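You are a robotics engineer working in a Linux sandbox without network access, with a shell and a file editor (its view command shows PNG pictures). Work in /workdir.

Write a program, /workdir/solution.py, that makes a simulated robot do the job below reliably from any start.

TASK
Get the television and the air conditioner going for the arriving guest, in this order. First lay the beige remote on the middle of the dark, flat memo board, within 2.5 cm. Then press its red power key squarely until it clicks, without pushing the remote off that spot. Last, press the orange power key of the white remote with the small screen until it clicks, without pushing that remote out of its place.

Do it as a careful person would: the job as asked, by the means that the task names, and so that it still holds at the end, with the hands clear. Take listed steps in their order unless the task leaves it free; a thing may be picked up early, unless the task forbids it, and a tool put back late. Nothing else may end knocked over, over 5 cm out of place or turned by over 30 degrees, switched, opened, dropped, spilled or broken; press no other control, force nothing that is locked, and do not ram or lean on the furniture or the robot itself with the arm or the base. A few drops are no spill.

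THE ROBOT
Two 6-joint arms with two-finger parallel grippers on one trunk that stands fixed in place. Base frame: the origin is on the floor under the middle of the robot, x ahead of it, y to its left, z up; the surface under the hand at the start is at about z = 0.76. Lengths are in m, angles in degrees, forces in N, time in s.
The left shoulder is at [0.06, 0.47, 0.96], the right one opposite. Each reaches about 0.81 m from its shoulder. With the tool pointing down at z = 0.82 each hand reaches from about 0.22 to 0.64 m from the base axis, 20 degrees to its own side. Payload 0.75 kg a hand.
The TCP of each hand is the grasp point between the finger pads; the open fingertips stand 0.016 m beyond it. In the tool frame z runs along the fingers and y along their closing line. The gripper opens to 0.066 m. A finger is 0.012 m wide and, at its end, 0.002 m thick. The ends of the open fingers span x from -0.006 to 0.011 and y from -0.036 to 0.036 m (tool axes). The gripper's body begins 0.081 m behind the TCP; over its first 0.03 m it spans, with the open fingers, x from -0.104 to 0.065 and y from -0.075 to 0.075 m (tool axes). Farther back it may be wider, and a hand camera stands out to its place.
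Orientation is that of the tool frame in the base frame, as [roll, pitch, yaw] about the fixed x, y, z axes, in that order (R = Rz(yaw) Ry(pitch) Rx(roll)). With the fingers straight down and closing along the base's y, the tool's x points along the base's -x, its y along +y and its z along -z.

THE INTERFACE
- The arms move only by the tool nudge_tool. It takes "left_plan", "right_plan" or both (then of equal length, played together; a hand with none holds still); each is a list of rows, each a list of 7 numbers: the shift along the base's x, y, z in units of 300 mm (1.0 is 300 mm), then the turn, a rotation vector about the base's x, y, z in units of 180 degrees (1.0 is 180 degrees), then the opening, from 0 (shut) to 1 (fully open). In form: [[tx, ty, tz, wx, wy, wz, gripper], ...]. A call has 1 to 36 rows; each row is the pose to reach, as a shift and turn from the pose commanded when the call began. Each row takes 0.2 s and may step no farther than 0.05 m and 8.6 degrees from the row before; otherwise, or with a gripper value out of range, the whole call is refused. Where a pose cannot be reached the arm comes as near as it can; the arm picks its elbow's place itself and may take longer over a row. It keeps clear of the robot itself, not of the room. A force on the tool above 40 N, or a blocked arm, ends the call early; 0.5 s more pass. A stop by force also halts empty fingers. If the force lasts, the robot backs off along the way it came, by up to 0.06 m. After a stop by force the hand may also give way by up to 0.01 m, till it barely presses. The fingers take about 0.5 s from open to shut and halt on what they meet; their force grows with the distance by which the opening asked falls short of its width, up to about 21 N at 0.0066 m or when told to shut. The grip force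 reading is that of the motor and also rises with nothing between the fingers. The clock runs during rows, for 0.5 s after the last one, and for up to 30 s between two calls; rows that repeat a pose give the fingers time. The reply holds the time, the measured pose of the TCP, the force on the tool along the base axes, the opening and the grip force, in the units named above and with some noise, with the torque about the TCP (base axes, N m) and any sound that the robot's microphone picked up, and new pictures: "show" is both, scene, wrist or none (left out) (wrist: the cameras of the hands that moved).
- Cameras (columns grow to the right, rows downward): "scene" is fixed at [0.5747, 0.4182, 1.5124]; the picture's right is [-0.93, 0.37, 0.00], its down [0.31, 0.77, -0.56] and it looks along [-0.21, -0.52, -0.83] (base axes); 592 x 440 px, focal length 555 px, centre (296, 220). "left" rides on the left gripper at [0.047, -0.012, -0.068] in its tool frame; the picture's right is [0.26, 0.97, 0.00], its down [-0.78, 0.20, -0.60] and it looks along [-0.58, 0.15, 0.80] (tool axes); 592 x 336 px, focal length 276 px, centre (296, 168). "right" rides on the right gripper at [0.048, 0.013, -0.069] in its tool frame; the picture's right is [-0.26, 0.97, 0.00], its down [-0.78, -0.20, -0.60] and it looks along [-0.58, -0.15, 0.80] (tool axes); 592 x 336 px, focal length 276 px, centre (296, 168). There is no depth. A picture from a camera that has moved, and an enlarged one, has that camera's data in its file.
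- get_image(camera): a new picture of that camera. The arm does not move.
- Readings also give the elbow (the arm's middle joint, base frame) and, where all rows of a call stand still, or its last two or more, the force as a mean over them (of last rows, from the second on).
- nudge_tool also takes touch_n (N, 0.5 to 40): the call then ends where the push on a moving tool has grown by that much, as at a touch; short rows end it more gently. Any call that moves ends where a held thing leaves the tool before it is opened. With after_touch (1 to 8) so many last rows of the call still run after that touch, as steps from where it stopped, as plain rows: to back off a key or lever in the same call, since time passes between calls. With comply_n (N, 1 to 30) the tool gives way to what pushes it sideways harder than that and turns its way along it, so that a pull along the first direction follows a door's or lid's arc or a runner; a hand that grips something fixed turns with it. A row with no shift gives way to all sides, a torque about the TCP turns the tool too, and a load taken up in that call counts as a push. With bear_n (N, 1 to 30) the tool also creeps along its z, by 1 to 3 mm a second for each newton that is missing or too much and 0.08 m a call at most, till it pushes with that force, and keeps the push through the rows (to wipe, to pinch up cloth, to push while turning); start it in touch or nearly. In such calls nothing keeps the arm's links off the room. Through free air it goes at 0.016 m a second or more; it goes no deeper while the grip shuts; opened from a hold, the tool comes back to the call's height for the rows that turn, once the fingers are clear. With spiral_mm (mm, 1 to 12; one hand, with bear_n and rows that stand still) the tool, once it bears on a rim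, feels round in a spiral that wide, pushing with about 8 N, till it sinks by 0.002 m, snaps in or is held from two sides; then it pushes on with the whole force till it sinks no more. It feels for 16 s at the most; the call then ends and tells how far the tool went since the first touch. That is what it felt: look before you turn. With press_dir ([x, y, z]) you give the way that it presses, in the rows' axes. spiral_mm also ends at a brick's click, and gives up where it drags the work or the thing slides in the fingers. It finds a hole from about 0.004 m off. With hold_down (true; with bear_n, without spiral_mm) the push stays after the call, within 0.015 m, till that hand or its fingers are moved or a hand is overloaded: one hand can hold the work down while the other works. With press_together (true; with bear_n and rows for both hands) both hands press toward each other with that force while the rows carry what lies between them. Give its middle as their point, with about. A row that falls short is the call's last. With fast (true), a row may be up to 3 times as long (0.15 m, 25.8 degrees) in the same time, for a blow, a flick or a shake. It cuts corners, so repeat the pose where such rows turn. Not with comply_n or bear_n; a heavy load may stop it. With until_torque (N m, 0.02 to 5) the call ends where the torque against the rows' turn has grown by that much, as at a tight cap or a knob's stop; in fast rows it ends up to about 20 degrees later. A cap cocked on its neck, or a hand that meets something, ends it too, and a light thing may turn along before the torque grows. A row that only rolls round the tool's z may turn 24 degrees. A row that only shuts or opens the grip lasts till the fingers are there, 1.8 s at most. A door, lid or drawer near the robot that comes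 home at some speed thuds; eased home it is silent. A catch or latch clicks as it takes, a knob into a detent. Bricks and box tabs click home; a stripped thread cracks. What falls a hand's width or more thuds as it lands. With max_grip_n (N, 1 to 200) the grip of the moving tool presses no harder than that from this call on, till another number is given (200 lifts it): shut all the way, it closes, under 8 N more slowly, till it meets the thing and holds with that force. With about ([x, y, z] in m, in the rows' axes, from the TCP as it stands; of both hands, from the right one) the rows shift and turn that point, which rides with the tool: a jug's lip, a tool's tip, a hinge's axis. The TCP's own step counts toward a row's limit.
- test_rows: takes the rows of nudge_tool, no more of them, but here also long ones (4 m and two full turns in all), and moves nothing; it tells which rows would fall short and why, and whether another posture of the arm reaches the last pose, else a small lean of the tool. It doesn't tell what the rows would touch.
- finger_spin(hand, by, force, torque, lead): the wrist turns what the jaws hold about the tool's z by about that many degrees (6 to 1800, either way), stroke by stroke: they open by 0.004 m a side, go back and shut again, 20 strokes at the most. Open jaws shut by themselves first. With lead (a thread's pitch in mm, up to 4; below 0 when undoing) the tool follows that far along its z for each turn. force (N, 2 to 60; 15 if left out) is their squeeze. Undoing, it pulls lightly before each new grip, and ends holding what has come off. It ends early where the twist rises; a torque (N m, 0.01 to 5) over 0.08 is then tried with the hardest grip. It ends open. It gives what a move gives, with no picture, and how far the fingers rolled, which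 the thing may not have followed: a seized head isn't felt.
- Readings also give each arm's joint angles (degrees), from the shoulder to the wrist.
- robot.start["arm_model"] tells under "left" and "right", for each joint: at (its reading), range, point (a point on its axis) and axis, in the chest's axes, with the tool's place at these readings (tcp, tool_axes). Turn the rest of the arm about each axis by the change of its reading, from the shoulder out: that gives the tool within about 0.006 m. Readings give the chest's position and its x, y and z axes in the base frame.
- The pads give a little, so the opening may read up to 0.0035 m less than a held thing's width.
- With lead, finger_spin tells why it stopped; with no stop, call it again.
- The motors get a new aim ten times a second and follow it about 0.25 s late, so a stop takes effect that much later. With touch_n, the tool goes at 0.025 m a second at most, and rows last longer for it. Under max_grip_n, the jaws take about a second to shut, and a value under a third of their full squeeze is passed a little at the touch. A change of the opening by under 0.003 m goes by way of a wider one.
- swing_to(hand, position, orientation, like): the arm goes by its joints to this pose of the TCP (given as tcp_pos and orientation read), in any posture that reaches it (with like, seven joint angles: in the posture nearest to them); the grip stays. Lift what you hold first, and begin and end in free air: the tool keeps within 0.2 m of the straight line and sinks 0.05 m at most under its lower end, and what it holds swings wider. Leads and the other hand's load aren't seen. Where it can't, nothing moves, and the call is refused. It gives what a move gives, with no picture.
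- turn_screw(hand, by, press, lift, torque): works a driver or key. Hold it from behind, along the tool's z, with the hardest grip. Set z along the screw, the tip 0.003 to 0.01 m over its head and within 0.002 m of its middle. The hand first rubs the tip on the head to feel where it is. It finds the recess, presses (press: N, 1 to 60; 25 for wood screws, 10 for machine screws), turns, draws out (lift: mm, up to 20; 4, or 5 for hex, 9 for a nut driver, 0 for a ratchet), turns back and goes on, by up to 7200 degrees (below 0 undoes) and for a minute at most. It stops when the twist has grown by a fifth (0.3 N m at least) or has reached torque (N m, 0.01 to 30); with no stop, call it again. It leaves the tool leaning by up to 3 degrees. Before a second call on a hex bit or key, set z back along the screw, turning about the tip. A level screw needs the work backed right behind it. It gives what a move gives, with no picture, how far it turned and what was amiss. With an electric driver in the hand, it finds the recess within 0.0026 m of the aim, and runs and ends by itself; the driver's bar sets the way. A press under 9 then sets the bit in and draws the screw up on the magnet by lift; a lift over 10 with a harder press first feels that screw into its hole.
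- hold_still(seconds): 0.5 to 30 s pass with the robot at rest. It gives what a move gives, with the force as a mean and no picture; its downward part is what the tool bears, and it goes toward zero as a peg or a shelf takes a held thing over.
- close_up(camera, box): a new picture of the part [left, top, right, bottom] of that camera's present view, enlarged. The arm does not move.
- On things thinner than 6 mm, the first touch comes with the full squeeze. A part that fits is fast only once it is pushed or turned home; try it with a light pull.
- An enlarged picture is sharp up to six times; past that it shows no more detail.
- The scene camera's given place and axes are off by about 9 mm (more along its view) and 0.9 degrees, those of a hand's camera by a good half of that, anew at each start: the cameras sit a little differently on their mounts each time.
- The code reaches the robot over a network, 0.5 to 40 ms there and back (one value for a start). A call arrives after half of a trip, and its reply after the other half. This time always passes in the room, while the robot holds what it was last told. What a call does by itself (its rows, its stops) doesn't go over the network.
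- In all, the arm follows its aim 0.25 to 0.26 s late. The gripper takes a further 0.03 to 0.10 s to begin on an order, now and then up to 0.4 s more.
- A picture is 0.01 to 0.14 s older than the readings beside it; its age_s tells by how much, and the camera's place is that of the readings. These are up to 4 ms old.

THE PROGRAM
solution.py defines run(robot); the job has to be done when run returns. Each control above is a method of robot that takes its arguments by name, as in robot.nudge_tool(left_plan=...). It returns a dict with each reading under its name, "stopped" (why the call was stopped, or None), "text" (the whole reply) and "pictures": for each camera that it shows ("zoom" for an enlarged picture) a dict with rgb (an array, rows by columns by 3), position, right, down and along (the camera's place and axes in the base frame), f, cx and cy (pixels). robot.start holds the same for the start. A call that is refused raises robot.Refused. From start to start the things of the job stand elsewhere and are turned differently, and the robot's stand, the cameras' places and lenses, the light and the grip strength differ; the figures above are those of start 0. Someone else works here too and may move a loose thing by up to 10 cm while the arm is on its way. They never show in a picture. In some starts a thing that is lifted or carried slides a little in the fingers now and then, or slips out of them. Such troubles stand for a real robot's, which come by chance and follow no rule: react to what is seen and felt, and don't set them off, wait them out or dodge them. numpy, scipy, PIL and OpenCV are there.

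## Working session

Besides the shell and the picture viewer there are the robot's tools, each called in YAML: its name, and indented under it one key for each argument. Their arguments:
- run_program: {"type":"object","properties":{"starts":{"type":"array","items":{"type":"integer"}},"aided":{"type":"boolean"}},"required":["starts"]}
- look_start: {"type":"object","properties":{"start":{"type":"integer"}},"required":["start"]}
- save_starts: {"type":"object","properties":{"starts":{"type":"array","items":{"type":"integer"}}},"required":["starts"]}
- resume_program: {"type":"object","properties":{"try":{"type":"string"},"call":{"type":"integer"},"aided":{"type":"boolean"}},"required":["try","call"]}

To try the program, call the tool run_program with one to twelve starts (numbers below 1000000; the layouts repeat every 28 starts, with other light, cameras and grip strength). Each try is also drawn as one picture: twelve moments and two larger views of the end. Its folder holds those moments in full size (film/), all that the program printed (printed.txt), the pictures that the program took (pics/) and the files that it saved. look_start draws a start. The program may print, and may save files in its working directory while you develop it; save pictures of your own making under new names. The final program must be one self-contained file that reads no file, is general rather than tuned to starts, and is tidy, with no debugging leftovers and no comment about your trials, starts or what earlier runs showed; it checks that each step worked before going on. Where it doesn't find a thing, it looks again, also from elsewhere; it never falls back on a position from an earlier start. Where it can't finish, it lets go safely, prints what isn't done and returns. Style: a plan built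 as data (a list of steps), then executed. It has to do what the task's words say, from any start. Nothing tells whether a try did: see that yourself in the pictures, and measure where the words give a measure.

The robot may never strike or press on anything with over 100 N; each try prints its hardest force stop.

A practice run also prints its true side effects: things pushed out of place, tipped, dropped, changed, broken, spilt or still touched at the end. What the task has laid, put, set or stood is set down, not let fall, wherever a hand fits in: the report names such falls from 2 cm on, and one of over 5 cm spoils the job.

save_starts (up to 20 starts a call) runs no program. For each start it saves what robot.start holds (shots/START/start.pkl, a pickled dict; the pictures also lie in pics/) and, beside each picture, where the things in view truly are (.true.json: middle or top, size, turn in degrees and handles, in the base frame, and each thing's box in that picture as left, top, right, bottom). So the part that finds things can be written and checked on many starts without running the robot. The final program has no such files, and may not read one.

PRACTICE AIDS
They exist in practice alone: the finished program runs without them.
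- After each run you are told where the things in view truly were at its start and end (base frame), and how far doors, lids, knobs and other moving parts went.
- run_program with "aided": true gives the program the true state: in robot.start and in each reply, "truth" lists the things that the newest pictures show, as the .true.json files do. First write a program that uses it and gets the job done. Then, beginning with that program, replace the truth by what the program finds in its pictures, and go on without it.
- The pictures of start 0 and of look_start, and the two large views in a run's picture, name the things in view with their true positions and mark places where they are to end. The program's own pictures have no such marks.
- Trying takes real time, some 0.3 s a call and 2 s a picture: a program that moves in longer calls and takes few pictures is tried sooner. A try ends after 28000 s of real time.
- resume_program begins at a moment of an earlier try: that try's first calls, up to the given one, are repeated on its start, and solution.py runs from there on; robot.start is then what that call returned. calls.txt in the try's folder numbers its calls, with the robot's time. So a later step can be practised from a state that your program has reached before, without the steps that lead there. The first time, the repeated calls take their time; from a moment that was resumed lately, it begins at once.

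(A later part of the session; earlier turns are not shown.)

run_program:
  starts: [23,24,16]
  aided: true

```text
start 23: the program ran to its end; ended at 234 s after 154 calls; force stops 3, the hardest at 40 N; side effects: none; picture: runs/009_start23/film.png
truly, at the start (base frame, m): TV remote middle [0.539, -0.173, 0.768], turned 90.0 degrees; memo board middle [0.511, 0.007, 0.764], turned -179.0 degrees; air conditioner power key middle [0.455, 0.153, 0.778], slid to -0.0 (shut 0.0, open 0.002); air conditioner remote middle [0.486, 0.157, 0.769], turned -100.0 degrees; lid middle [0.35, 0.22, 0.931], turned 70.0 degrees; night light middle [0.315, 0.06, 0.835], turned 90.0 degrees; lid middle [0.345, 0.29, 0.931], turned 85.0 degrees; water bottle middle [0.35, 0.22, 0.847], turned 70.0 degrees; water bottle middle [0.345, 0.29, 0.847], turned 85.0 degrees; display light key middle [0.434, 0.157, 0.778], slid to -0.0 (shut 0.0, open 0.002); sleep key middle [0.437, 0.176, 0.778], slid to -0.0 (shut 0.0, open 0.002); mode key middle [0.458, 0.172, 0.778], slid to -0.0 (shut 0.0, open 0.002); swing key middle [0.473, 0.15, 0.778], slid to -0.0 (shut 0.0, open 0.002); lid middle [0.35, 0.36, 0.931], turned 100.0 degrees; fan speed key middle [0.477, 0.168, 0.778], slid to -0.0 (shut 0.0, open 0.002); warmer key middle [0.492, 0.146, 0.778], slid to -0.0 (shut 0.0, open 0.002)
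truly, at the end (base frame, m): TV remote middle [0.511, 0.007, 0.775], turned -179.0 degrees; memo board middle [0.511, 0.007, 0.764], turned -179.0 degrees; TV power key middle [0.521, 0.07, 0.784], slid to -0.0 (shut 0.0, open 0.002); air conditioner power key middle [0.454, 0.153, 0.778], slid to -0.0 (shut 0.0, open 0.002); air conditioner remote middle [0.485, 0.157, 0.769], turned -100.0 degrees; lid middle [0.345, 0.43, 0.931], turned 115.0 degrees; lid middle [0.35, 0.36, 0.931], turned 100.0 degrees; lid middle [0.345, 0.29, 0.931], turned 85.0 degrees; lid middle [0.355, 0.54, 0.867], turned 90.0 degrees; water bottle middle [0.345, 0.43, 0.847], turned 115.0 degrees; water bottle middle [0.35, 0.36, 0.847], turned 100.0 degrees; lid middle [0.35, 0.22, 0.931], turned 70.0 degrees; tea tin middle [0.355, 0.54, 0.816], turned 90.0 degrees; water bottle middle [0.345, 0.29, 0.847], turned 85.0 degrees; water bottle middle [0.35, 0.22, 0.847], turned 70.0 degrees; mug middle [0.42, 0.67, 0.807], turned 60.0 degrees
truly, parts that move: air conditioner power key slides from 0 (shut) to 2 (open) mm: -0 at the start, -0 to 1.5 on the way, -0 at the end; display light key slides from 0 (shut) to 2 (open) mm: -0 at the start, -0 to -0 on the way, -0 at the end; sleep key slides from 0 (shut) to 2 (open) mm: -0 at the start, -0 to -0 on the way, -0 at the end; mode key slides from 0 (shut) to 2 (open) mm: -0 at the start, -0 to -0 on the way, -0 at the end; swing key slides from 0 (shut) to 2 (open) mm: -0 at the start, -0 to -0 on the way, -0 at the end; fan speed key slides from 0 (shut) to 2 (open) mm: -0 at the start, -0 to -0 on the way, -0 at the end; warmer key slides from 0 (shut) to 2 (open) mm: -0 at the start, -0 to -0 on the way, -0 at the end; TV power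 key slides from 0 (shut) to 2 (open) mm: -0 at the start, -0 to 1.3 on the way, -0 at the end
Setback: the right arm was stopped: stopped in row 7 (right hand): the force on the tool passed its limit at 40 N (the readings are from after the stop); the commanded pose is now the measured one
Setback: the right arm was stopped: stopped in row 5 (right hand): the force on the tool passed its limit at 40 N (the readings are from after the stop); the commanded pose is now the measured one
Setback: the right arm was stopped: stopped in row 5 (right hand): the force on the tool passed its limit at 40 N (the readings are from after the stop); the commanded pose is now the measured one
Done: the beige remote lies on the memo board and both power keys have clicked.

start 24: the program ran to its end; ended at 217 s after 139 calls; force stops 0; side effects: none; picture: runs/009_start24/film.png
truly, at the start (base frame, m): TV remote middle [0.579, -0.064, 0.768], turned 90.0 degrees; memo board middle [0.391, 0.106, 0.764], turned -161.0 degrees; TV power key middle [0.642, -0.075, 0.776], slid to -0.0 (shut 0.0, open 0.002); air conditioner power key middle [0.616, 0.229, 0.778], slid to -0.0 (shut 0.0, open 0.002); air conditioner remote middle [0.585, 0.224, 0.769], turned 82.0 degrees; lid middle [0.35, 0.32, 0.931], turned 70.0 degrees; night light middle [0.315, 0.16, 0.835], turned 90.0 degrees; water bottle middle [0.35, 0.32, 0.847], turned 70.0 degrees; lid middle [0.345, 0.39, 0.931], turned 85.0 degrees; water bottle middle [0.345, 0.39, 0.847], turned 85.0 degrees; water bottle middle [0.35, 0.46, 0.847], turned 100.0 degrees; cooler key middle [0.576, 0.216, 0.778], slid to -0.0 (shut 0.0, open 0.002); warmer key middle [0.578, 0.235, 0.778], slid to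 -0.0 (shut 0.0, open 0.002); fan speed key middle [0.594, 0.213, 0.778], slid to -0.0 (shut 0.0, open 0.002); swing key middle [0.597, 0.232, 0.778], slid to -0.0 (shut 0.0, open 0.002); mode key middle [0.613, 0.21, 0.778], slid to -0.0 (shut 0.0, open 0.002)
truly, at the end (base frame, m): TV remote middle [0.392, 0.107, 0.775], turned -161.0 degrees; memo board middle [0.391, 0.106, 0.764], turned -161.0 degrees; TV power key middle [0.382, 0.17, 0.784], slid to -0.0 (shut 0.0, open 0.002); air conditioner power key middle [0.616, 0.229, 0.778], slid to -0.0 (shut 0.0, open 0.002); air conditioner remote middle [0.585, 0.224, 0.769], turned 82.0 degrees; lid middle [0.35, 0.46, 0.931], turned 100.0 degrees; lid middle [0.345, 0.39, 0.931], turned 85.0 degrees; lid middle [0.35, 0.32, 0.931], turned 70.0 degrees; water bottle middle [0.35, 0.46, 0.847], turned 100.0 degrees; water bottle middle [0.345, 0.53, 0.847], turned 115.0 degrees; water bottle middle [0.345, 0.39, 0.847], turned 85.0 degrees; water bottle middle [0.35, 0.32, 0.847], turned 70.0 degrees; tea tin middle [0.355, 0.64, 0.816], turned 90.0 degrees; night light middle [0.315, 0.16, 0.835], turned 90.0 degrees; plain slipper middle [0.499, 0.49, 0.775]; slipper sleeve middle [0.5, 0.479, 0.769]
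truly, parts that move: TV power key slides from 0 (shut) to 2 (open) mm: -0 at the start, -0 to 1.5 on the way, -0 at the end; air conditioner power key slides from 0 (shut) to 2 (open) mm: -0 at the start, -0 to 1.1 on the way, -0 at the end; cooler key slides from 0 (shut) to 2 (open) mm: -0 at the start, -0 to -0 on the way, -0 at the end; warmer key slides from 0 (shut) to 2 (open) mm: -0 at the start, -0 to -0 on the way, -0 at the end; fan speed key slides from 0 (shut) to 2 (open) mm: -0 at the start, -0 to -0 on the way, -0 at the end; swing key slides from 0 (shut) to 2 (open) mm: -0 at the start, -0 to -0 on the way, -0 at the end; mode key slides from 0 (shut) to 2 (open) mm: -0 at the start, -0 to -0 on the way, -0 at the end; channel down key slides from 0 (shut) to 2 (open) mm: -0 at the start, -0 to -0 on the way, -0 at the end
Done: the beige remote lies on the memo board and both power keys have clicked.

start 16: the program ran to its end; ended at 182 s after 121 calls; force stops 0; side effects: none; picture: runs/009_start16/film.png
truly, at the start (base frame, m): TV remote middle [0.579, -0.153, 0.768], turned 90.0 degrees; memo board middle [0.428, -0.001, 0.764], turned -73.0 degrees; air conditioner power key middle [0.656, 0.138, 0.778], slid to -0.0 (shut 0.0, open 0.002); air conditioner remote middle [0.635, 0.114, 0.769], turned 121.0 degrees; lid middle [0.35, 0.22, 0.931], turned 70.0 degrees; lid middle [0.345, 0.29, 0.931], turned 85.0 degrees; night light middle [0.315, 0.06, 0.835], turned 90.0 degrees; water bottle middle [0.35, 0.22, 0.847], turned 70.0 degrees; lid middle [0.35, 0.36, 0.931], turned 100.0 degrees; water bottle middle [0.345, 0.29, 0.847], turned 85.0 degrees; water bottle middle [0.35, 0.36, 0.847], turned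 100.0 degrees; wooden tray middle [0.46, -0.415, 0.791], turned 90.0 degrees; last channel key middle [0.615, -0.153, 0.776], slid to -0.0 (shut 0.0, open 0.002); volume down key middle [0.615, -0.142, 0.776], slid to -0.0 (shut 0.0, open 0.002); channel up key middle [0.627, -0.165, 0.776], slid to -0.0 (shut 0.0, open 0.002); TV menu key middle [0.627, -0.153, 0.776], slid to -0.0 (shut 0.0, open 0.002)
truly, at the end (base frame, m): TV remote middle [0.431, 0.002, 0.775], turned 147.0 degrees; memo board middle [0.428, -0.001, 0.764], turned -73.0 degrees; TV power key middle [0.474, 0.049, 0.784], slid to -0.0 (shut 0.0, open 0.002); air conditioner power key middle [0.656, 0.137, 0.778], slid to -0.0 (shut 0.0, open 0.002); air conditioner remote middle [0.635, 0.114, 0.769], turned 121.0 degrees; lid middle [0.345, 0.29, 0.931], turned 85.0 degrees; water bottle middle [0.35, 0.36, 0.847], turned 100.0 degrees; lid middle [0.35, 0.22, 0.931], turned 70.0 degrees; water bottle middle [0.345, 0.29, 0.847], turned 85.0 degrees; water bottle middle [0.35, 0.22, 0.847], turned 70.0 degrees; wooden tray middle [0.46, -0.415, 0.791], turned 90.0 degrees
truly, parts that move: air conditioner power key slides from 0 (shut) to 2 (open) mm: -0 at the start, -0 to 1.5 on the way, -0 at the end; last channel key slides from 0 (shut) to 2 (open) mm: -0 at the start, -0 to -0 on the way, -0 at the end; volume down key slides from 0 (shut) to 2 (open) mm: -0 at the start, -0 to -0 on the way, -0 at the end; channel up key slides from 0 (shut) to 2 (open) mm: -0 at the start, -0 to -0 on the way, -0 at the end; TV menu key slides from 0 (shut) to 2 (open) mm: -0 at the start, -0 to -0 on the way, -0 at the end; warmer key slides from 0 (shut) to 2 (open) mm: -0 at the start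, -0 to -0 on the way, -0 at the end; cooler key slides from 0 (shut) to 2 (open) mm: -0 at the start, -0 to -0 on the way, -0 at the end; TV power key slides from 0 (shut) to 2 (open) mm: -0 at the start, -0 to 1.5 on the way, -0 at the end
Done: the beige remote lies on the memo board and both power keys have clicked.
```

```bash
cd /workdir && ls runs && cat runs/009_start23/log.txt | cut -c1-190 | tail -n +14 | head -90
```

```text
003_start0
004_start3
005_start6
006_start6
007_start6
008_start23
008_start3
009_start16
009_start23
009_start24
[12 24]   jaws left 0.066 0.066
[13 29]   travel left err [  5.4   4.6 -18.3   1.8   1.7  -0.1] F [-15.2  17.2  -7. ]
[16 29]     fit memo board OK 0.93/116
[16 29]   anchor left [ 34.5 -11.2   6.4  -0.9  -3.1   2. ] shift [-17.   11.7   2.3] bias [ 0.9  3.1 -2. ]
[17 35]   travel left err [-4.1 -1.1  6.1 -0.1 -2.5  0.2] F [ 8.8 -2.5  6.2]
[19 35]     fit beige remote OK 0.94/418
[20 35]     fit white remote OK 0.89/612
[21 35]     fit memo board OK 0.99/126
[21 35] SURVEY 4s  beige [ 522.3 -169.2  760. ] 0 (err [-16.7   3.8]) memo  [492.3  10.9 760. ] 91 (err [-18.7   3.9]) white [466.  161.4 760. ] -10 (err [-20.    4.4]) gap 182.5 6
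[21 35] >> Next: lay the beige remote on the middle of the memo board
[21 35] CARRY none
[21 35] CARRY none
[21 35] PUSH 16.66387479157588 right [-0.2 25.   0. ]
[21 35]   jaws right 0.066 0.0661
[23 52]   travel right err [-1.2 -1.1 -2.1  0.2  0.1 -0. ] F [-18.8 -12.8  -1.5]
[24 52]     fit beige remote OK 1.00/47
[24 52]   anchor right [-4.5 -0.1  1.   1.   0.4  0.7] shift [-18.7   6.    2.4] bias [ 2.4  1.  -3.3]
[25 54]   glide err [ 2.2  1.1  3.1  0.2 -0.3  0.2] F [6.5 5.4 5.3]
[26 54]     fit beige remote OK 0.96/45
[26 54]   anchor right [ 2.3  2.2 -2.7  2.8 -0.5 -0.2] shift [-20.1   8.1   7.7] bias [-0.4  1.4 -3.1]
[27 55]   glide err [-1.4  0.2 -0.3 -0.1  0.  -0. ] F [5.1 4.1 5.5]
[28 55]     fit beige remote OK 0.83/30
[28 55]   anchor right [-4.8  1.   4.1 -1.2  0.9  1.2] shift [-17.3   6.1   2.3] bias [ 0.8  0.6 -4.3]
[28 55]  approached right beige remote slant 8 joints [29.4 58.  54.5 -8.  69.8 28.8]
[29 56]     steer [2.9 3.7 0. ] [ 516.7 -226.9  795.5]
[30 58]     steer [0.6 1.9 0. ] [ 517.3 -224.4  794.1]
[30 58]   lineup [-0.2 -0.5  0. ] h 15.5 of 19
[31 58]     fit beige remote OK 0.89/55
[31 58]   anchor right [2.  0.6 0.2 3.4 0.9 0.7] shift [-20.8   8.6   5.2] bias [-2.5 -0.5 -5. ]
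[32 59]     steer [ 2.9 -1.9 -2.1] [ 514.7 -225.1  793.4]
[33 60]     steer [ 2.   0.1 -0. ] [ 517.4 -226.8  793. ]
[34 61]     steer [-0.5  1.5  0. ] [ 517.1 -224.   793.1]
[34 61]   lineup [-0.2 -1.1  0. ] h 14.5 of 15
[35 61]     fit beige remote OK 0.93/43
[35 61]   anchor right [-0.3  0.7  0.1  1.3 -0.2  0.3] shift [-20.7   9.1   6.3] bias [-3.9 -0.4 -5.3]
[36 62]   bear 1.8 [ 518.1 -219.   808.3] F [-3.9 -1.7  3.9]
[37 63]   bear 3.0 [ 517.9 -218.9  805.3] F [3.9 2.9 5. ]
[38 65]   bear 5.1 [ 516.  -220.   800.2] F [-7.5 -4.8  3. ]
[39 66]   bear 2.0 [ 515.6 -220.3  798.2] F [7.4 3.3 4.2]
[40 67]   bear 5.8 [ 513.4 -221.4  792.4] F [-0.6  0.   3.6]
[41 68]   bear 1.8 [ 512.9 -221.9  790.6] F [-9.1 -4.5  3.2]
[42 69]     steer [ 1.9  2.6 -1.3] [ 512.7 -222.4  774.4]
[43 70]     steer [-0.   5.  -0.8] [ 513.9 -217.9  773.8]
[44 71]     steer [-1.2  5.5 -0.2] [ 514.  -215.2  773.9]
[45 73]     steer [-1.4  7.8 -0.3] [ 512.6 -209.7  774. ]
[46 74]     steer [-0.1  7.3 -0.4] [ 513.5 -203.5  774.4]
[47 75]     steer [-1.  -2.6 -0.8] [ 513.4 -203.4  774.4]
[48 76]   rise [ 518.4 -195.7  814. ]
[49 78]   glide err [ 0.2  4.1  2.4  0.4 -0.8  0.3] F [-3.9 -3.2 -9.2]
[50 84]   travel right err [-3.9  1.8  6.1 -0.  -2.3  0.2] F [8.5 3.5 8.1]
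[52 84]     fit beige remote OK 0.72/434
[53 84]     fit white remote OK 0.89/612
[54 84]     fit memo board OK 0.98/126
[54 84] SURVEY 4s  beige [ 525.3 -148.8  760. ] -3 (err [-16.7   4.2]) memo  [492.3  10.9 760. ] 91 (err [-18.7   3.9]) white [466.  161.4 760. ] -10 (err [-20.    4.4]) gap 163.0 6
[54 84] >> Next: lay the beige remote on the middle of the memo board
[54 84] CARRY 2s right cost 16 along -20 lean 21 roll -6 -> [492.3  10.9] yaw 91 lift 26 last True
[55 91]   jaws right 0.05 0.05
[57 98]   travel right err [1.4 1.3 1.3 0.4 0.1 0.2] F [-13.4 -11.2   2.3]
[58 98]     fit beige remote OK 1.00/208
[58 98]   anchor right [-0.  -8.7  8.3 -7.4 -1.1 -2.6] shift [-19.3   2.7   0.3] bias [ 3.5  1.  -2.7]
[59 100]   glide err [ 0.3 -1.  -1.3 -0.2 -0.   0.1] F [-15.7 -16.5   1.9]
[60 100]     fit beige remote OK 1.00/227
[60 100]   anchor right [ 0.8  0.3  1.9 -0.5  0.2 -0.1] shift [-20.4   1.8  -1.7] bias [ 4.   0.8 -2.6]
[61 101]   glide err [-0.8  0.2 -0.1  0.  -0.  -0. ] F [-16.  -14.    3.5]
[62 101]     fit beige remote OK 0.98/240
[62 101]   anchor right [-0.7  0.2  0.  -0.2  0.1 -0. ] shift [-19.8   1.4  -1.8] bias [ 4.2  0.6 -2.6]
[62 101]  approached right beige remote slant 21 joints [ 42.2  57.3  58.2 -25.2  57.7  53.3]
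[63 102]     steer [ 4.1  3.7 -2.3] [ 509.5 -144.5  792.9]
[63 102]   lineup [0.4 0.8 0. ] h 20.8 of 19
[64 102]     fit beige remote OK 0.98/242
[64 102]   anchor right [ 0.6 -0.2 -0.1 -0.1 -0.   0.1] shift [-20.5   1.6  -1.6] bias [ 4.3  0.7 -2.6]
[65 104]   bear 3.4 [ 505.9 -142.5  805.4] F [-17.  -16.1   3.2]
[66 105]   bear 0.5 [ 506.2 -142.2  804.9] F [-4.4 -3.6  4.8]
[67 106]   bear 5.5 [ 505.1 -143.1  799.4] F [-9.3 -7.6  4. ]
[68 107]   bear 3.6 [ 504.5 -143.9  795.8] F [-10.   -8.2   3.5]
[69 108]   bear 1.9 [ 504.1 -144.4  793.9] F [-1.2 -0.1  4.5]
[70 110]   bear 3.8 [ 503.6 -144.6  790.1] F [-0.3  0.4  4.2]
[71 111]   bear 4.6 [ 502.3 -145.4  785.5] F [-8.5 -6.2  3.8]
[72 112]   bear 1.9 [ 502.1 -146.   783.6] F [-0.5  0.3  4.3]
[73 114]   jaws right 0 0.038
[74 114]     fit beige remote OK 0.90/243
[74 114]   hold [-0.2 -0.4  0.2 -0.1  0.2 -0.1] 0.038
[75 116]   rise [ 505.9 -143.   801.7]
[76 117]   glide err [-1.3 -1.1 -2.3 -0.2  0.4 -0.1] F [ 7.3  5.8 -9.3]
[77 117]     fit beige remote OK 0.91/243
[77 117]   hold [ 0.  0. -0. -0. -0. -0.] 0.038
[80 124]     fit beige remote OK 0.91/243
[80 124]   hold [-0.1 -0.   0.2  0.   0.   0. ] 0.038
[80 124]     fit memo board OK 1.00/30
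[80 124]   anchor right [-1.8  0.4 -6.5  0.6 -1.   0.6] shift [-18.    1.7   5.2] bias [ 3.7  1.7 -3.3]
```

```bash
cd /workdir && for s in 24 16; do echo == $s; grep -E "SURVEY|CARRY|PUSH|approached|HEARD|NOT SEEN|lineup|hold|>> S" runs/009_start$s/log.txt | cut -c1-200; done
```

```text
== 24
[13 22] SURVEY 6s  beige [581.5 -43.2 760. ] 1 (err [ 2.5 20.8]) memo  [401.8 109.  760. ] 108 (err [10.8  3. ]) white [596.9 226.3 760. ] 171 (err [11.9  2.3]) gap 235.5 4
[40 62] SURVEY 7s  beige [597.5 -59.4 760. ] -0 (err [18.5  4.6]) memo  [401.8 109.  760. ] 108 (err [10.8  3. ]) white [596.9 226.3 760. ] 171 (err [11.9  2.3]) gap 258.2 4
[40 62] CARRY 3s right cost 37 along -30 lean 32 roll -12 -> [401.8 109. ] yaw 108 lift 26 last True
[48 81]  approached right beige remote slant 32 joints [ 49.7  73.1  29.9 -32.6  66.7  53.9]
[50 83]   lineup [ 0.2 -1.2  0. ] h 20.0 of 19
[60 93]   hold [-0.7 -0.8  1.1 -0.5 -0.1 -0.6] 0.0388
[63 96]   hold [-0.   0.   0.2 -0.  -0.1  0. ] 0.0388
[67 108]   hold [ 0.2 -0.2  0.1  0.8  0.3 -0.3] 0.0388
[69 112]   lineup [0.  0.9 0. ] h 8.0 of 8
[84 131] SURVEY 5s  beige [402.6 109.4 768. ] 108 (err [10.6  2.4]) memo  [401.8 109.1 760. ] 108 (err [10.8  3.1]) white [596.9 226.3 760. ] 171 (err [11.9  2.3]) gap 0.9 4
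[93 151]  approached left beige remote slant 10 joints [-38.   41.2  81.9 -13.7  62.9 132.6]
[95 154]   lineup [ 0.7 -0.2  0. ] h 16.8 of 16
[103 162]    HEARD/STOP click None
[112 174] SURVEY 5s  beige [402.5 109.5 768. ] 108 (err [10.5  2.5]) memo  [401.8 109.  760. ] 108 (err [10.8  3. ]) white [596.9 226.3 760. ] 171 (err [11.9  2.3]) gap 0.9 4
[119 190]  approached left white remote slant 10 joints [-21.3  68.   31.8  -5.6  71.6  10.2]
[122 193]   lineup [ 0.3 -0.6  0. ] h 15.4 of 16
[131 202]    HEARD/STOP click None
[139 212] SURVEY 5s  beige [402.5 109.5 768. ] 108 (err [10.5  2.5]) memo  [401.8 109.  760. ] 108 (err [10.8  3. ]) white [597.1 226.2 760. ] 171 (err [12.1  2.2]) gap 0.9 4
== 16
[7 9] SURVEY 5s  beige [ 567.1 -150.5  760. ] -0 (err [-11.9   2.5]) memo  [415.1   1.2 760. ] 17 (err [-12.9   2.2]) white [624.  115.9 760. ] -149 (err [-11.    1.9]) gap 214.8 4
[21 34] SURVEY 4s  beige [ 567.1 -150.5  760. ] -0 (err [-11.9   2.5]) memo  [415.1   1.2 760. ] 17 (err [-12.9   2.2]) white [624.  115.9 760. ] -149 (err [-11.    1.9]) gap 214.7 4
[21 34] CARRY 3s right cost 17 along 0 lean 10 roll 0 -> [415.1   1.2] yaw 57 lift 26 last True
[29 52]  approached right beige remote slant 10 joints [33.5 72.7 25.8 -8.  75.6 30.7]
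[30 54]   lineup [-1.1  0.1  0. ] h 20.9 of 19
[40 63]   hold [ 0.2 -0.4 -0.6 -0.1  0.1  0. ] 0.0371
[43 66]   hold [-0.  -0.   0.1 -0.  -0.  -0. ] 0.0371
[46 75]   hold [1.2 0.  4.2 0.  2.1 0.1] 0.0371
[49 80]   lineup [-0.5 -0.4  0. ] h 4.8 of 8
[63 97] SURVEY 5s  beige [418.7   4.8 768. ] 57 (err [-12.3   2.8]) memo  [415.1   1.3 760. ] 17 (err [-12.9   2.3]) white [624.  115.9 760. ] -149 (err [-11.    1.9]) gap 5.0 4
[71 115]  approached left beige remote slant 10 joints [-45.1  63.7  39.7   1.4  69.1  -4.1]
[75 120]   lineup [0.3 0.1 0. ] h 17.9 of 16
[84 128]    HEARD/STOP click None
[92 138] SURVEY 5s  beige [418.8   4.6 768. ] 57 (err [-12.2   2.6]) memo  [415.1   1.3 760. ] 17 (err [-12.9   2.3]) white [624.  115.9 760. ] -149 (err [-11.    1.9]) gap 4.9 4
[99 153]  approached left white remote slant 34 joints [-29.   70.4  33.9   0.3  44.5  -2.2]
[104 159]   lineup [0.8 0.2 0. ] h 16.1 of 16
[113 168]    HEARD/STOP click, click None
[121 178] SURVEY 5s  beige [418.8   4.6 768. ] 57 (err [-12.2   2.6]) memo  [415.1   1.3 760. ] 17 (err [-12.9   2.3]) white [624.4 115.5 760. ] -149 (err [-10.6   1.5]) gap 5.0 4
```

```bash
cd /workdir && ls && wc -l src/*.py && cat src/a_base.py src/b_models.py src/c_vision.py
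```

```text
dev
pics
runs
shots
solution.py
src
src_ctx2
start0
  124 src/a_base.py
  102 src/b_models.py
  150 src/c_vision.py
  172 src/d_search.py
  221 src/e_arm.py
  313 src/f_plan.py
  314 src/g_job.py
 1396 total
"""Lay the beige remote on the memo board, press its power key, then press the white remote's.

The scene camera finds the things and the obstacles. The hand cameras, calibrated on their own
fingertips, guide every grasp, set-down and key press. Lengths are in m, angles in rad.
"""
from copy import copy
from dataclasses import dataclass, field
from functools import partial
from itertools import product

import cv2
import numpy as np
from scipy.spatial.transform import Rotation

DEG = np.pi / 180
DESK_Z = 0.76
OPEN = 0.066
TRAVEL_Z = 1.02
WALL_HEIGHT, WALL_THICKNESS = 0.123, 0.02
STRADDLE = 0.046
STANDOFF = 0.085
CARRY_HEIGHT = 0.026
REGRASP_COST = 12
MAX_ATTEMPTS = 24
AMPLE = 0.03
MAP_CELL = 0.004
WORKSPACE = np.array([0.52, 0.0, DESK_Z])
UP = np.array([0.0, 0.0, 1.0])


class Setback(Exception):
    """A step did not work out; it may be tried again after a fresh look."""


class GiveUp(Exception):
    """The job cannot be finished safely."""


# ---------------------------------------------------------------- poses (4 x 4 matrices)

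def make_pose(position=(0, 0, 0), turn=(0, 0, 0)):
    """Pose(s) from position(s) and rotation vector(s)."""
    position, turn = np.broadcast_arrays(np.asarray(position, float), np.asarray(turn, float))
    pose = np.zeros(position.shape[:-1] + (4, 4))
    matrices = Rotation.from_rotvec(turn.reshape(-1, 3).copy()).as_matrix()
    pose[..., :3, :3] = matrices.reshape(position.shape + (3,))
    pose[..., :3, 3] = position
    pose[..., 3, 3] = 1
    return pose


def turn_about(axis, angle):
    i, j = {"x": (1, 2), "y": (2, 0), "z": (0, 1)}[axis]
    pose = np.tile(np.eye(4), np.shape(angle) + (1, 1))
    pose[..., i, i] = pose[..., j, j] = np.cos(angle)
    pose[..., j, i] = np.sin(angle)
    pose[..., i, j] = -pose[..., j, i]
    return pose


def flat_pose(x, y, z, yaw):
    return shifted(turn_about("z", yaw), np.stack(np.broadcast_arrays(x, y, z), -1))


def transform(pose, points):
    return np.asarray(points) @ np.swapaxes(pose[..., :3, :3], -1, -2) + pose[..., None, :3, 3]


def point_of(pose, point):
    return pose[..., :3, :3] @ np.asarray(point, float) + pose[..., :3, 3]


def adjusted(pose, change):
    """The pose shifted by change[:3] and turned about its own origin by change[3:], in base axes."""
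    return shifted(turned(pose, Rotation.from_rotvec(change[3:]).as_matrix()), change[:3])


def difference(pose, other):
    """The change with which adjusted() takes other to pose."""
    turn = Rotation.from_matrix(pose[:3, :3] @ other[:3, :3].T).as_rotvec()
    return np.r_[pose[:3, 3] - other[:3, 3], turn]


def line(start, goal, step=0.015):
    """Poses at even steps along the straight way from start to goal."""
    change = difference(goal, start)
    count = int(max(np.linalg.norm(change[:3]), 0.15 * np.linalg.norm(change[3:])) / step) + 1
    return np.array([adjusted(start, change * (k + 1) / count) for k in range(count)])


def shifted(pose, shift):
    change = np.zeros(np.shape(shift)[:-1] + (4, 4))
    change[..., :3, 3] = shift
    return pose + change


def turned(pose, rotation):
    """The pose(s) turned about their own origins by a rotation matrix in base axes."""
    result = pose.copy()
    result[..., :3, :3] = rotation @ pose[..., :3, :3]
    return result


def yaw_of(pose):
    return np.arctan2(pose[..., 1, 0], pose[..., 0, 0])


def levelled(pose, z):
    return flat_pose(pose[0, 3], pose[1, 3], z, yaw_of(pose))


def wrapped(angle):
    return (angle + np.pi) % (2 * np.pi) - np.pi


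def gap_between(pose, other):
    """Level distance between the origins."""
    return np.linalg.norm(pose[..., :2, 3] - other[..., :2, 3], axis=-1)



def grid(*axes):
    """All combinations of these values, as one flat array for each axis."""
    return [axis.ravel() for axis in np.meshgrid(*axes)]

# ---------------------------------------------------------------- what the things look like

PALE = [(0, 1, 0), (0.7, 0, -0.7)]
DARK = [(-0.5, -0.8, -0.3)]
WARM = [(0.2, -0.7, -0.7)]
SLATE = [(-0.8, 0.2, 0.55)]
TAN = [(0, 1, 0)]
BLACK = [(-1, 0, 0)]


@dataclass
class Part:
    """A convex solid, and the colour steps (inside minus outside) that may mark its outline."""
    points: np.ndarray
    steps: list
    cut_z: float = -1.0  # below this the solid is only a cut through something larger


@dataclass(eq=False)
class Thing:
    """Origin: the middle of its underside; x runs along its length."""
    name: str
    size: tuple
    parts: list
    key: tuple = None


def rounded_ring(length, width, radius, z, middle=(0, 0)):
    angle = np.concatenate([np.linspace(k, k + 1, 5) for k in range(4)]) * np.pi / 2
    sx, sy = np.repeat([1, -1, -1, 1], 5), np.repeat([1, 1, -1, -1], 5)
    return np.c_[middle[0] + sx * (length / 2 - radius) + radius * np.cos(angle),
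                 middle[1] + sy * (width / 2 - radius) + radius * np.sin(angle), np.full(20, z)]


def slab(size, radius, bevel, steps):
    length, width, height = size
    levels = [(0, 1), (0.3, 0.3), (1, 0)]
    rings = [rounded_ring(length - 2 * inset * bevel, width - 2 * inset * bevel, radius - inset * bevel, z)
             for depth, inset in levels for z in (depth * bevel, height - depth * bevel)]
    return Part(np.vstack(rings), steps)


def button(middle, length, width, radius, foot, top, steps):
    return Part(np.vstack([rounded_ring(length, width, radius, z, middle) for z in (foot, top)]), steps)


def tv_remote():
    size, foot, top = (0.148, 0.0398, 0.0165), 0.0165, 0.0177
    parts = [slab(size, 0.006, 0.003, PALE),
             button((0.063, -0.0108), 0.0081, 0.0092, 0.003, foot, top, WARM),
             button((0.063, 0.0108), 0.0061, 0.0092, 0.003, foot, top, DARK)]
    parts += [button((x, y), 0.0096, 0.0091, 0.003, foot, top, DARK)
              for x in (0.048, 0.0355) for y in (-0.0115, 0, 0.0115)]
    return Thing("beige remote", size, parts, key=(0.063, -0.0108, top))


def ac_remote():
    size, foot, top = (0.1578, 0.0446, 0.0185), 0.0185, 0.0197
    parts = [slab(size, 0.0083, 0.0022, PALE),
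             button((-0.030, -0.0095), 0.0092, 0.0126, 0.0032, foot, top, WARM),
             button((0.0491, 0), 0.0395, 0.0337, 0.0001, foot, foot + 0.0002, DARK),
             button((0.0491, 0), 0.0347, 0.0298, 0.0001, foot, foot + 0.0004, DARK)]
    parts += [button((x, y), 0.0094, 0.0127, 0.0032, foot, top, DARK)
              for x in (-0.051, -0.030, -0.011, 0.008) for y in (-0.0095, 0.0095) if x != -0.030 or y > 0]
    return Thing("white remote", size, parts, key=(-0.030, -0.0095, top))



def memo_board():
    size = (0.172, 0.110, 0.008)
    return Thing("memo board", size, [slab(size, 0.007, 0.0015, SLATE)])


def wooden_tray():
    corners = [(end * x, side * y, z) for end in (1, -1) for side in (1, -1)
               for x, y, z in ((0.208, 0.138, 0), (0.21, 0.14, 0.044), (0.21, 0.065, 0.062))]
    return Thing("tray", (0.42, 0.28, 0.044), [Part(np.array(corners), TAN)])


def water_bottle():
    parts = [button((0, 0), 0.03, 0.03, 0.015, 0.163, 0.178, [(0.3, 0.3, 0.3)]),
             button((0, 0), 0.058, 0.058, 0.029, 0, 0.15, [])]
    return Thing("bottle", (0.058, 0.058, 0.178), parts)


TV, AC, BOARD, TRAY, BOTTLE = tv_remote(), ac_remote(), memo_board(), wooden_tray(), water_bottle()


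def finger(width, side, sections):
    """Corners of one finger in the tool's frame, from sections (z, x range, y range off its inner face)."""
    return np.array([[x, side * (width / 2 + y), z] for z, xs, ys in sections for x in xs for y in ys])


FINGER_END = (0.0025, 0, 0.016)  # midway between the fingertips, in the tool's frame
FINGERTIP = [(0.016, (-0.0024, 0.0075), (0, 0.0021)), (-0.009, (-0.0115, 0.0127), (0.0022, 0.0125))]
WHOLE_FINGER = [(0.016, (-0.003, 0.008), (0, 0.0025)), (-0.024, (-0.018, 0.018), (0.003, 0.02)),
                (-0.044, (-0.026, 0.029), (0.004, 0.026))]


def fingertips(width):
    return [Part(finger(width, side, FINGERTIP), BLACK, cut_z=-0.0085) for side in (1, -1)]

# ---------------------------------------------------------------- pictures and outline fitting

class View:
    """A picture with its camera's pose (x right, y down, z ahead)."""

    def __init__(self, picture, pose=None):
        self.rgb = cv2.GaussianBlur(picture["rgb"].astype(np.float32), (0, 0), 0.7)
        self.pose = camera_pose(picture) if pose is None else pose
        self.f = picture["f"]
        self.centre = np.array([picture["cx"], picture["cy"]]) - 0.5
        self.clear = np.zeros(self.rgb.shape[:2], np.uint8)
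        self.clear[2:-2, 2:-2] = 1
        self.hidden = []

    def pixels(self, points):
        local = (points - self.pose[:3, 3]) @ self.pose[:3, :3]
        return self.centre + self.f * local[..., :2] / np.maximum(local[..., 2:], 0.005)

    def on_level(self, pixels, z):
        """Where the rays through these pixels meet the height z."""
        flat = (np.asarray(pixels, float) - self.centre) / self.f
        rays = flat @ self.pose[:3, :2].T + self.pose[:3, 2]
        return self.pose[:3, 3] + rays * (z - self.pose[2, 3]) / rays[..., 2:]

    def sample(self, pixels, image=None):
        pixels = np.clip(pixels, -9, 9999).astype(np.float32)
        return cv2.remap(self.rgb if image is None else image, pixels, None, cv2.INTER_LINEAR)

    def colours(self, points):
        return self.sample(self.pixels(points)[None])[0]

    def shows(self, points):
        return self.sample(self.pixels(points)[None], self.clear)[0] > 0

    def hide(self, points, margin=3):
        """Leave out what lies behind the convex solid with these corners."""
        self.hidden.append(points)
        hull = cv2.convexHull(np.clip(self.pixels(points), -9999, 9999).astype(np.int32))
        cv2.fillConvexPoly(self.clear, hull, 0)
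        cv2.polylines(self.clear, [hull], True, 0, 2 * margin)


def camera_pose(picture):
    pose = make_pose(picture["position"])
    axes = np.array([picture["right"], picture["down"], picture["along"]]).T
    pose[:3, :3] = Rotation.from_matrix(axes).as_matrix()
    return pose


def outline(view, pose, part):
    """Evenly spread points of a part's outline that are in view: own coordinates, pixels, normals."""
    pixels = view.pixels(transform(pose, part.points))
    start = cv2.convexHull(pixels.astype(np.float32), returnPoints=False)[:, 0]
    end = np.roll(start, -1)
    sides = pixels[end] - pixels[start]
    lengths = np.linalg.norm(sides, axis=1) + 1e-9
    reached = np.cumsum(lengths)
    marks = np.arange(0, reached[-1], np.clip(np.sqrt(reached[-1]) / 4, 2, 10))
    side = np.searchsorted(reached, marks)
    share = 1 - (reached[side] - marks)[:, None] / lengths[side, None]
    depth = (transform(pose, part.points) - view.pose[:3, 3]) @ view.pose[:3, 2]
    near, far = np.maximum(depth[start[side], None], 0.005), np.maximum(depth[end[side], None], 0.005)
    weight = share * near / (share * near + (1 - share) * far)
    points = (1 - weight) * part.points[start[side]] + weight * part.points[end[side]]
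    spots = pixels[start[side]] + share * sides[side]
    normals = sides[side, ::-1] * [1, -1] / lengths[side, None]
    seen = (view.sample(spots[None], view.clear)[0] > 0) & (points[:, 2] > part.cut_z)
    return points[seen], spots[seen], normals[seen]


def edge_offsets(view, spots, normals, steps, reach):
    """How far along each normal the fitting colour step lies, in pixels; nan where there is none."""
    along = np.arange(-reach - 1.5, reach + 1.6, 0.5)
    rays = spots[:, None] + along[:, None] * normals[:, None]
    aside = normals[:, None, ::-1] * [1, -1]
    colours = sum(view.sample(rays + k * aside) for k in (-1, 0, 1)) / 3
    strength = ((colours[:, :-4] - colours[:, 4:]) @ np.array(steps).T).max(-1)
    strength *= view.sample(rays[:, 2:-2], view.clear)
    before, here, after = strength[:, :-2], strength[:, 1:-1], strength[:, 2:]
    along = along[3:-3]
    merit = np.where((here > before) & (here >= after) & (here > 6),
                     np.sqrt(np.abs(here)) * np.exp(-0.7 * (along / reach) ** 2), 0)
    best = np.arange(len(spots)), merit.argmax(1)
    bend = np.minimum(before[best] - 2 * here[best] + after[best], -1e-6)
    offsets = along[best[1]] + 0.25 * (before[best] - after[best]) / bend
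    return np.where(merit[best] > 0, offsets, np.nan)


def match_edges(views, pose, parts, reach):
    """Per view: outline points, their normals, the edges found for them and their parts' numbers."""
    matches = []
    for view in views:
        found = [(np.zeros((0, 3)), np.zeros((0, 2)), np.zeros((0, 2)), np.zeros(0, int))]
        for number, part in enumerate(parts):
            points, spots, normals = outline(view, pose, part)
            if len(points):
                offsets = edge_offsets(view, spots, normals, part.steps, reach(view))
                found.append((points, normals, spots + offsets[:, None] * normals, np.full(len(points), number)))
        matches.append([np.concatenate(column) for column in zip(*found)])
    return matches


def edge_errors(views, pose, matches):
    return np.concatenate([((view.pixels(transform(pose, points)) - edges) * normals).sum(1)
                           for view, (points, normals, edges, _) in zip(views, matches)])


@dataclass
class Fit:
    pose: np.ndarray
    seen: np.ndarray
    matched: np.ndarray

    def share(self):
        """The share of the visible outline that lies on an edge of the picture."""
        return self.matched.sum() / max(self.seen.sum(), 1)

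    def merit(self):
        """Like share, but lower where little is in view."""
        return self.matched.sum() / (self.seen.sum() + 10)


def fit_outlines(views, parts, guess, spread, doubt):
    """The pose near guess at which the parts' outlines lie on the pictures' edges.

    spread: how freely each of the six coordinates may leave guess; doubt: how far off it may be.
    """
    pose, spread = guess, np.asarray(spread)
    distance = np.linalg.norm(point_of(guess, parts[0].points.mean(0)) - views[0].pose[:3, 3])
    for shrink in (1, 1, 0.7, 0.5, 0.35, 0.25, 0.15, 0.1, 0, 0):
        def reach(view):
            return np.ceil(np.clip(shrink * doubt * view.f / distance, 2, 40))
        matches = match_edges(views, pose, parts, reach)
        slack = np.concatenate([np.full(len(match[0]), 0.3 * reach(view)) for view, match in zip(views, matches)])
        for _ in range(3):
            errors = edge_errors(views, pose, matches)
            slopes = np.array([edge_errors(views, adjusted(pose, step), matches) - errors
                               for step in np.eye(6) * 1e-5]).T / 1e-5
            good = np.isfinite(errors)
            weights = 0.3 / (slack[good] ** 2 + errors[good] ** 2)
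            normal = slopes[good].T * weights @ slopes[good] + np.diag(spread ** -2.0)
            pull = slopes[good].T @ (weights * errors[good]) + difference(pose, guess) / spread ** 2
            pose = adjusted(pose, -np.linalg.solve(normal, pull))
    numbers = np.concatenate([match[3] for match in matches])
    limits = np.concatenate([np.full(len(match[0]), max(1.0, 0.0004 * view.f / distance))
                             for view, match in zip(views, matches)])
    close = np.abs(np.nan_to_num(edge_errors(views, pose, matches), nan=99)) < limits
    return Fit(pose, np.bincount(numbers, minlength=len(parts)), np.bincount(numbers[close], minlength=len(parts)))
```

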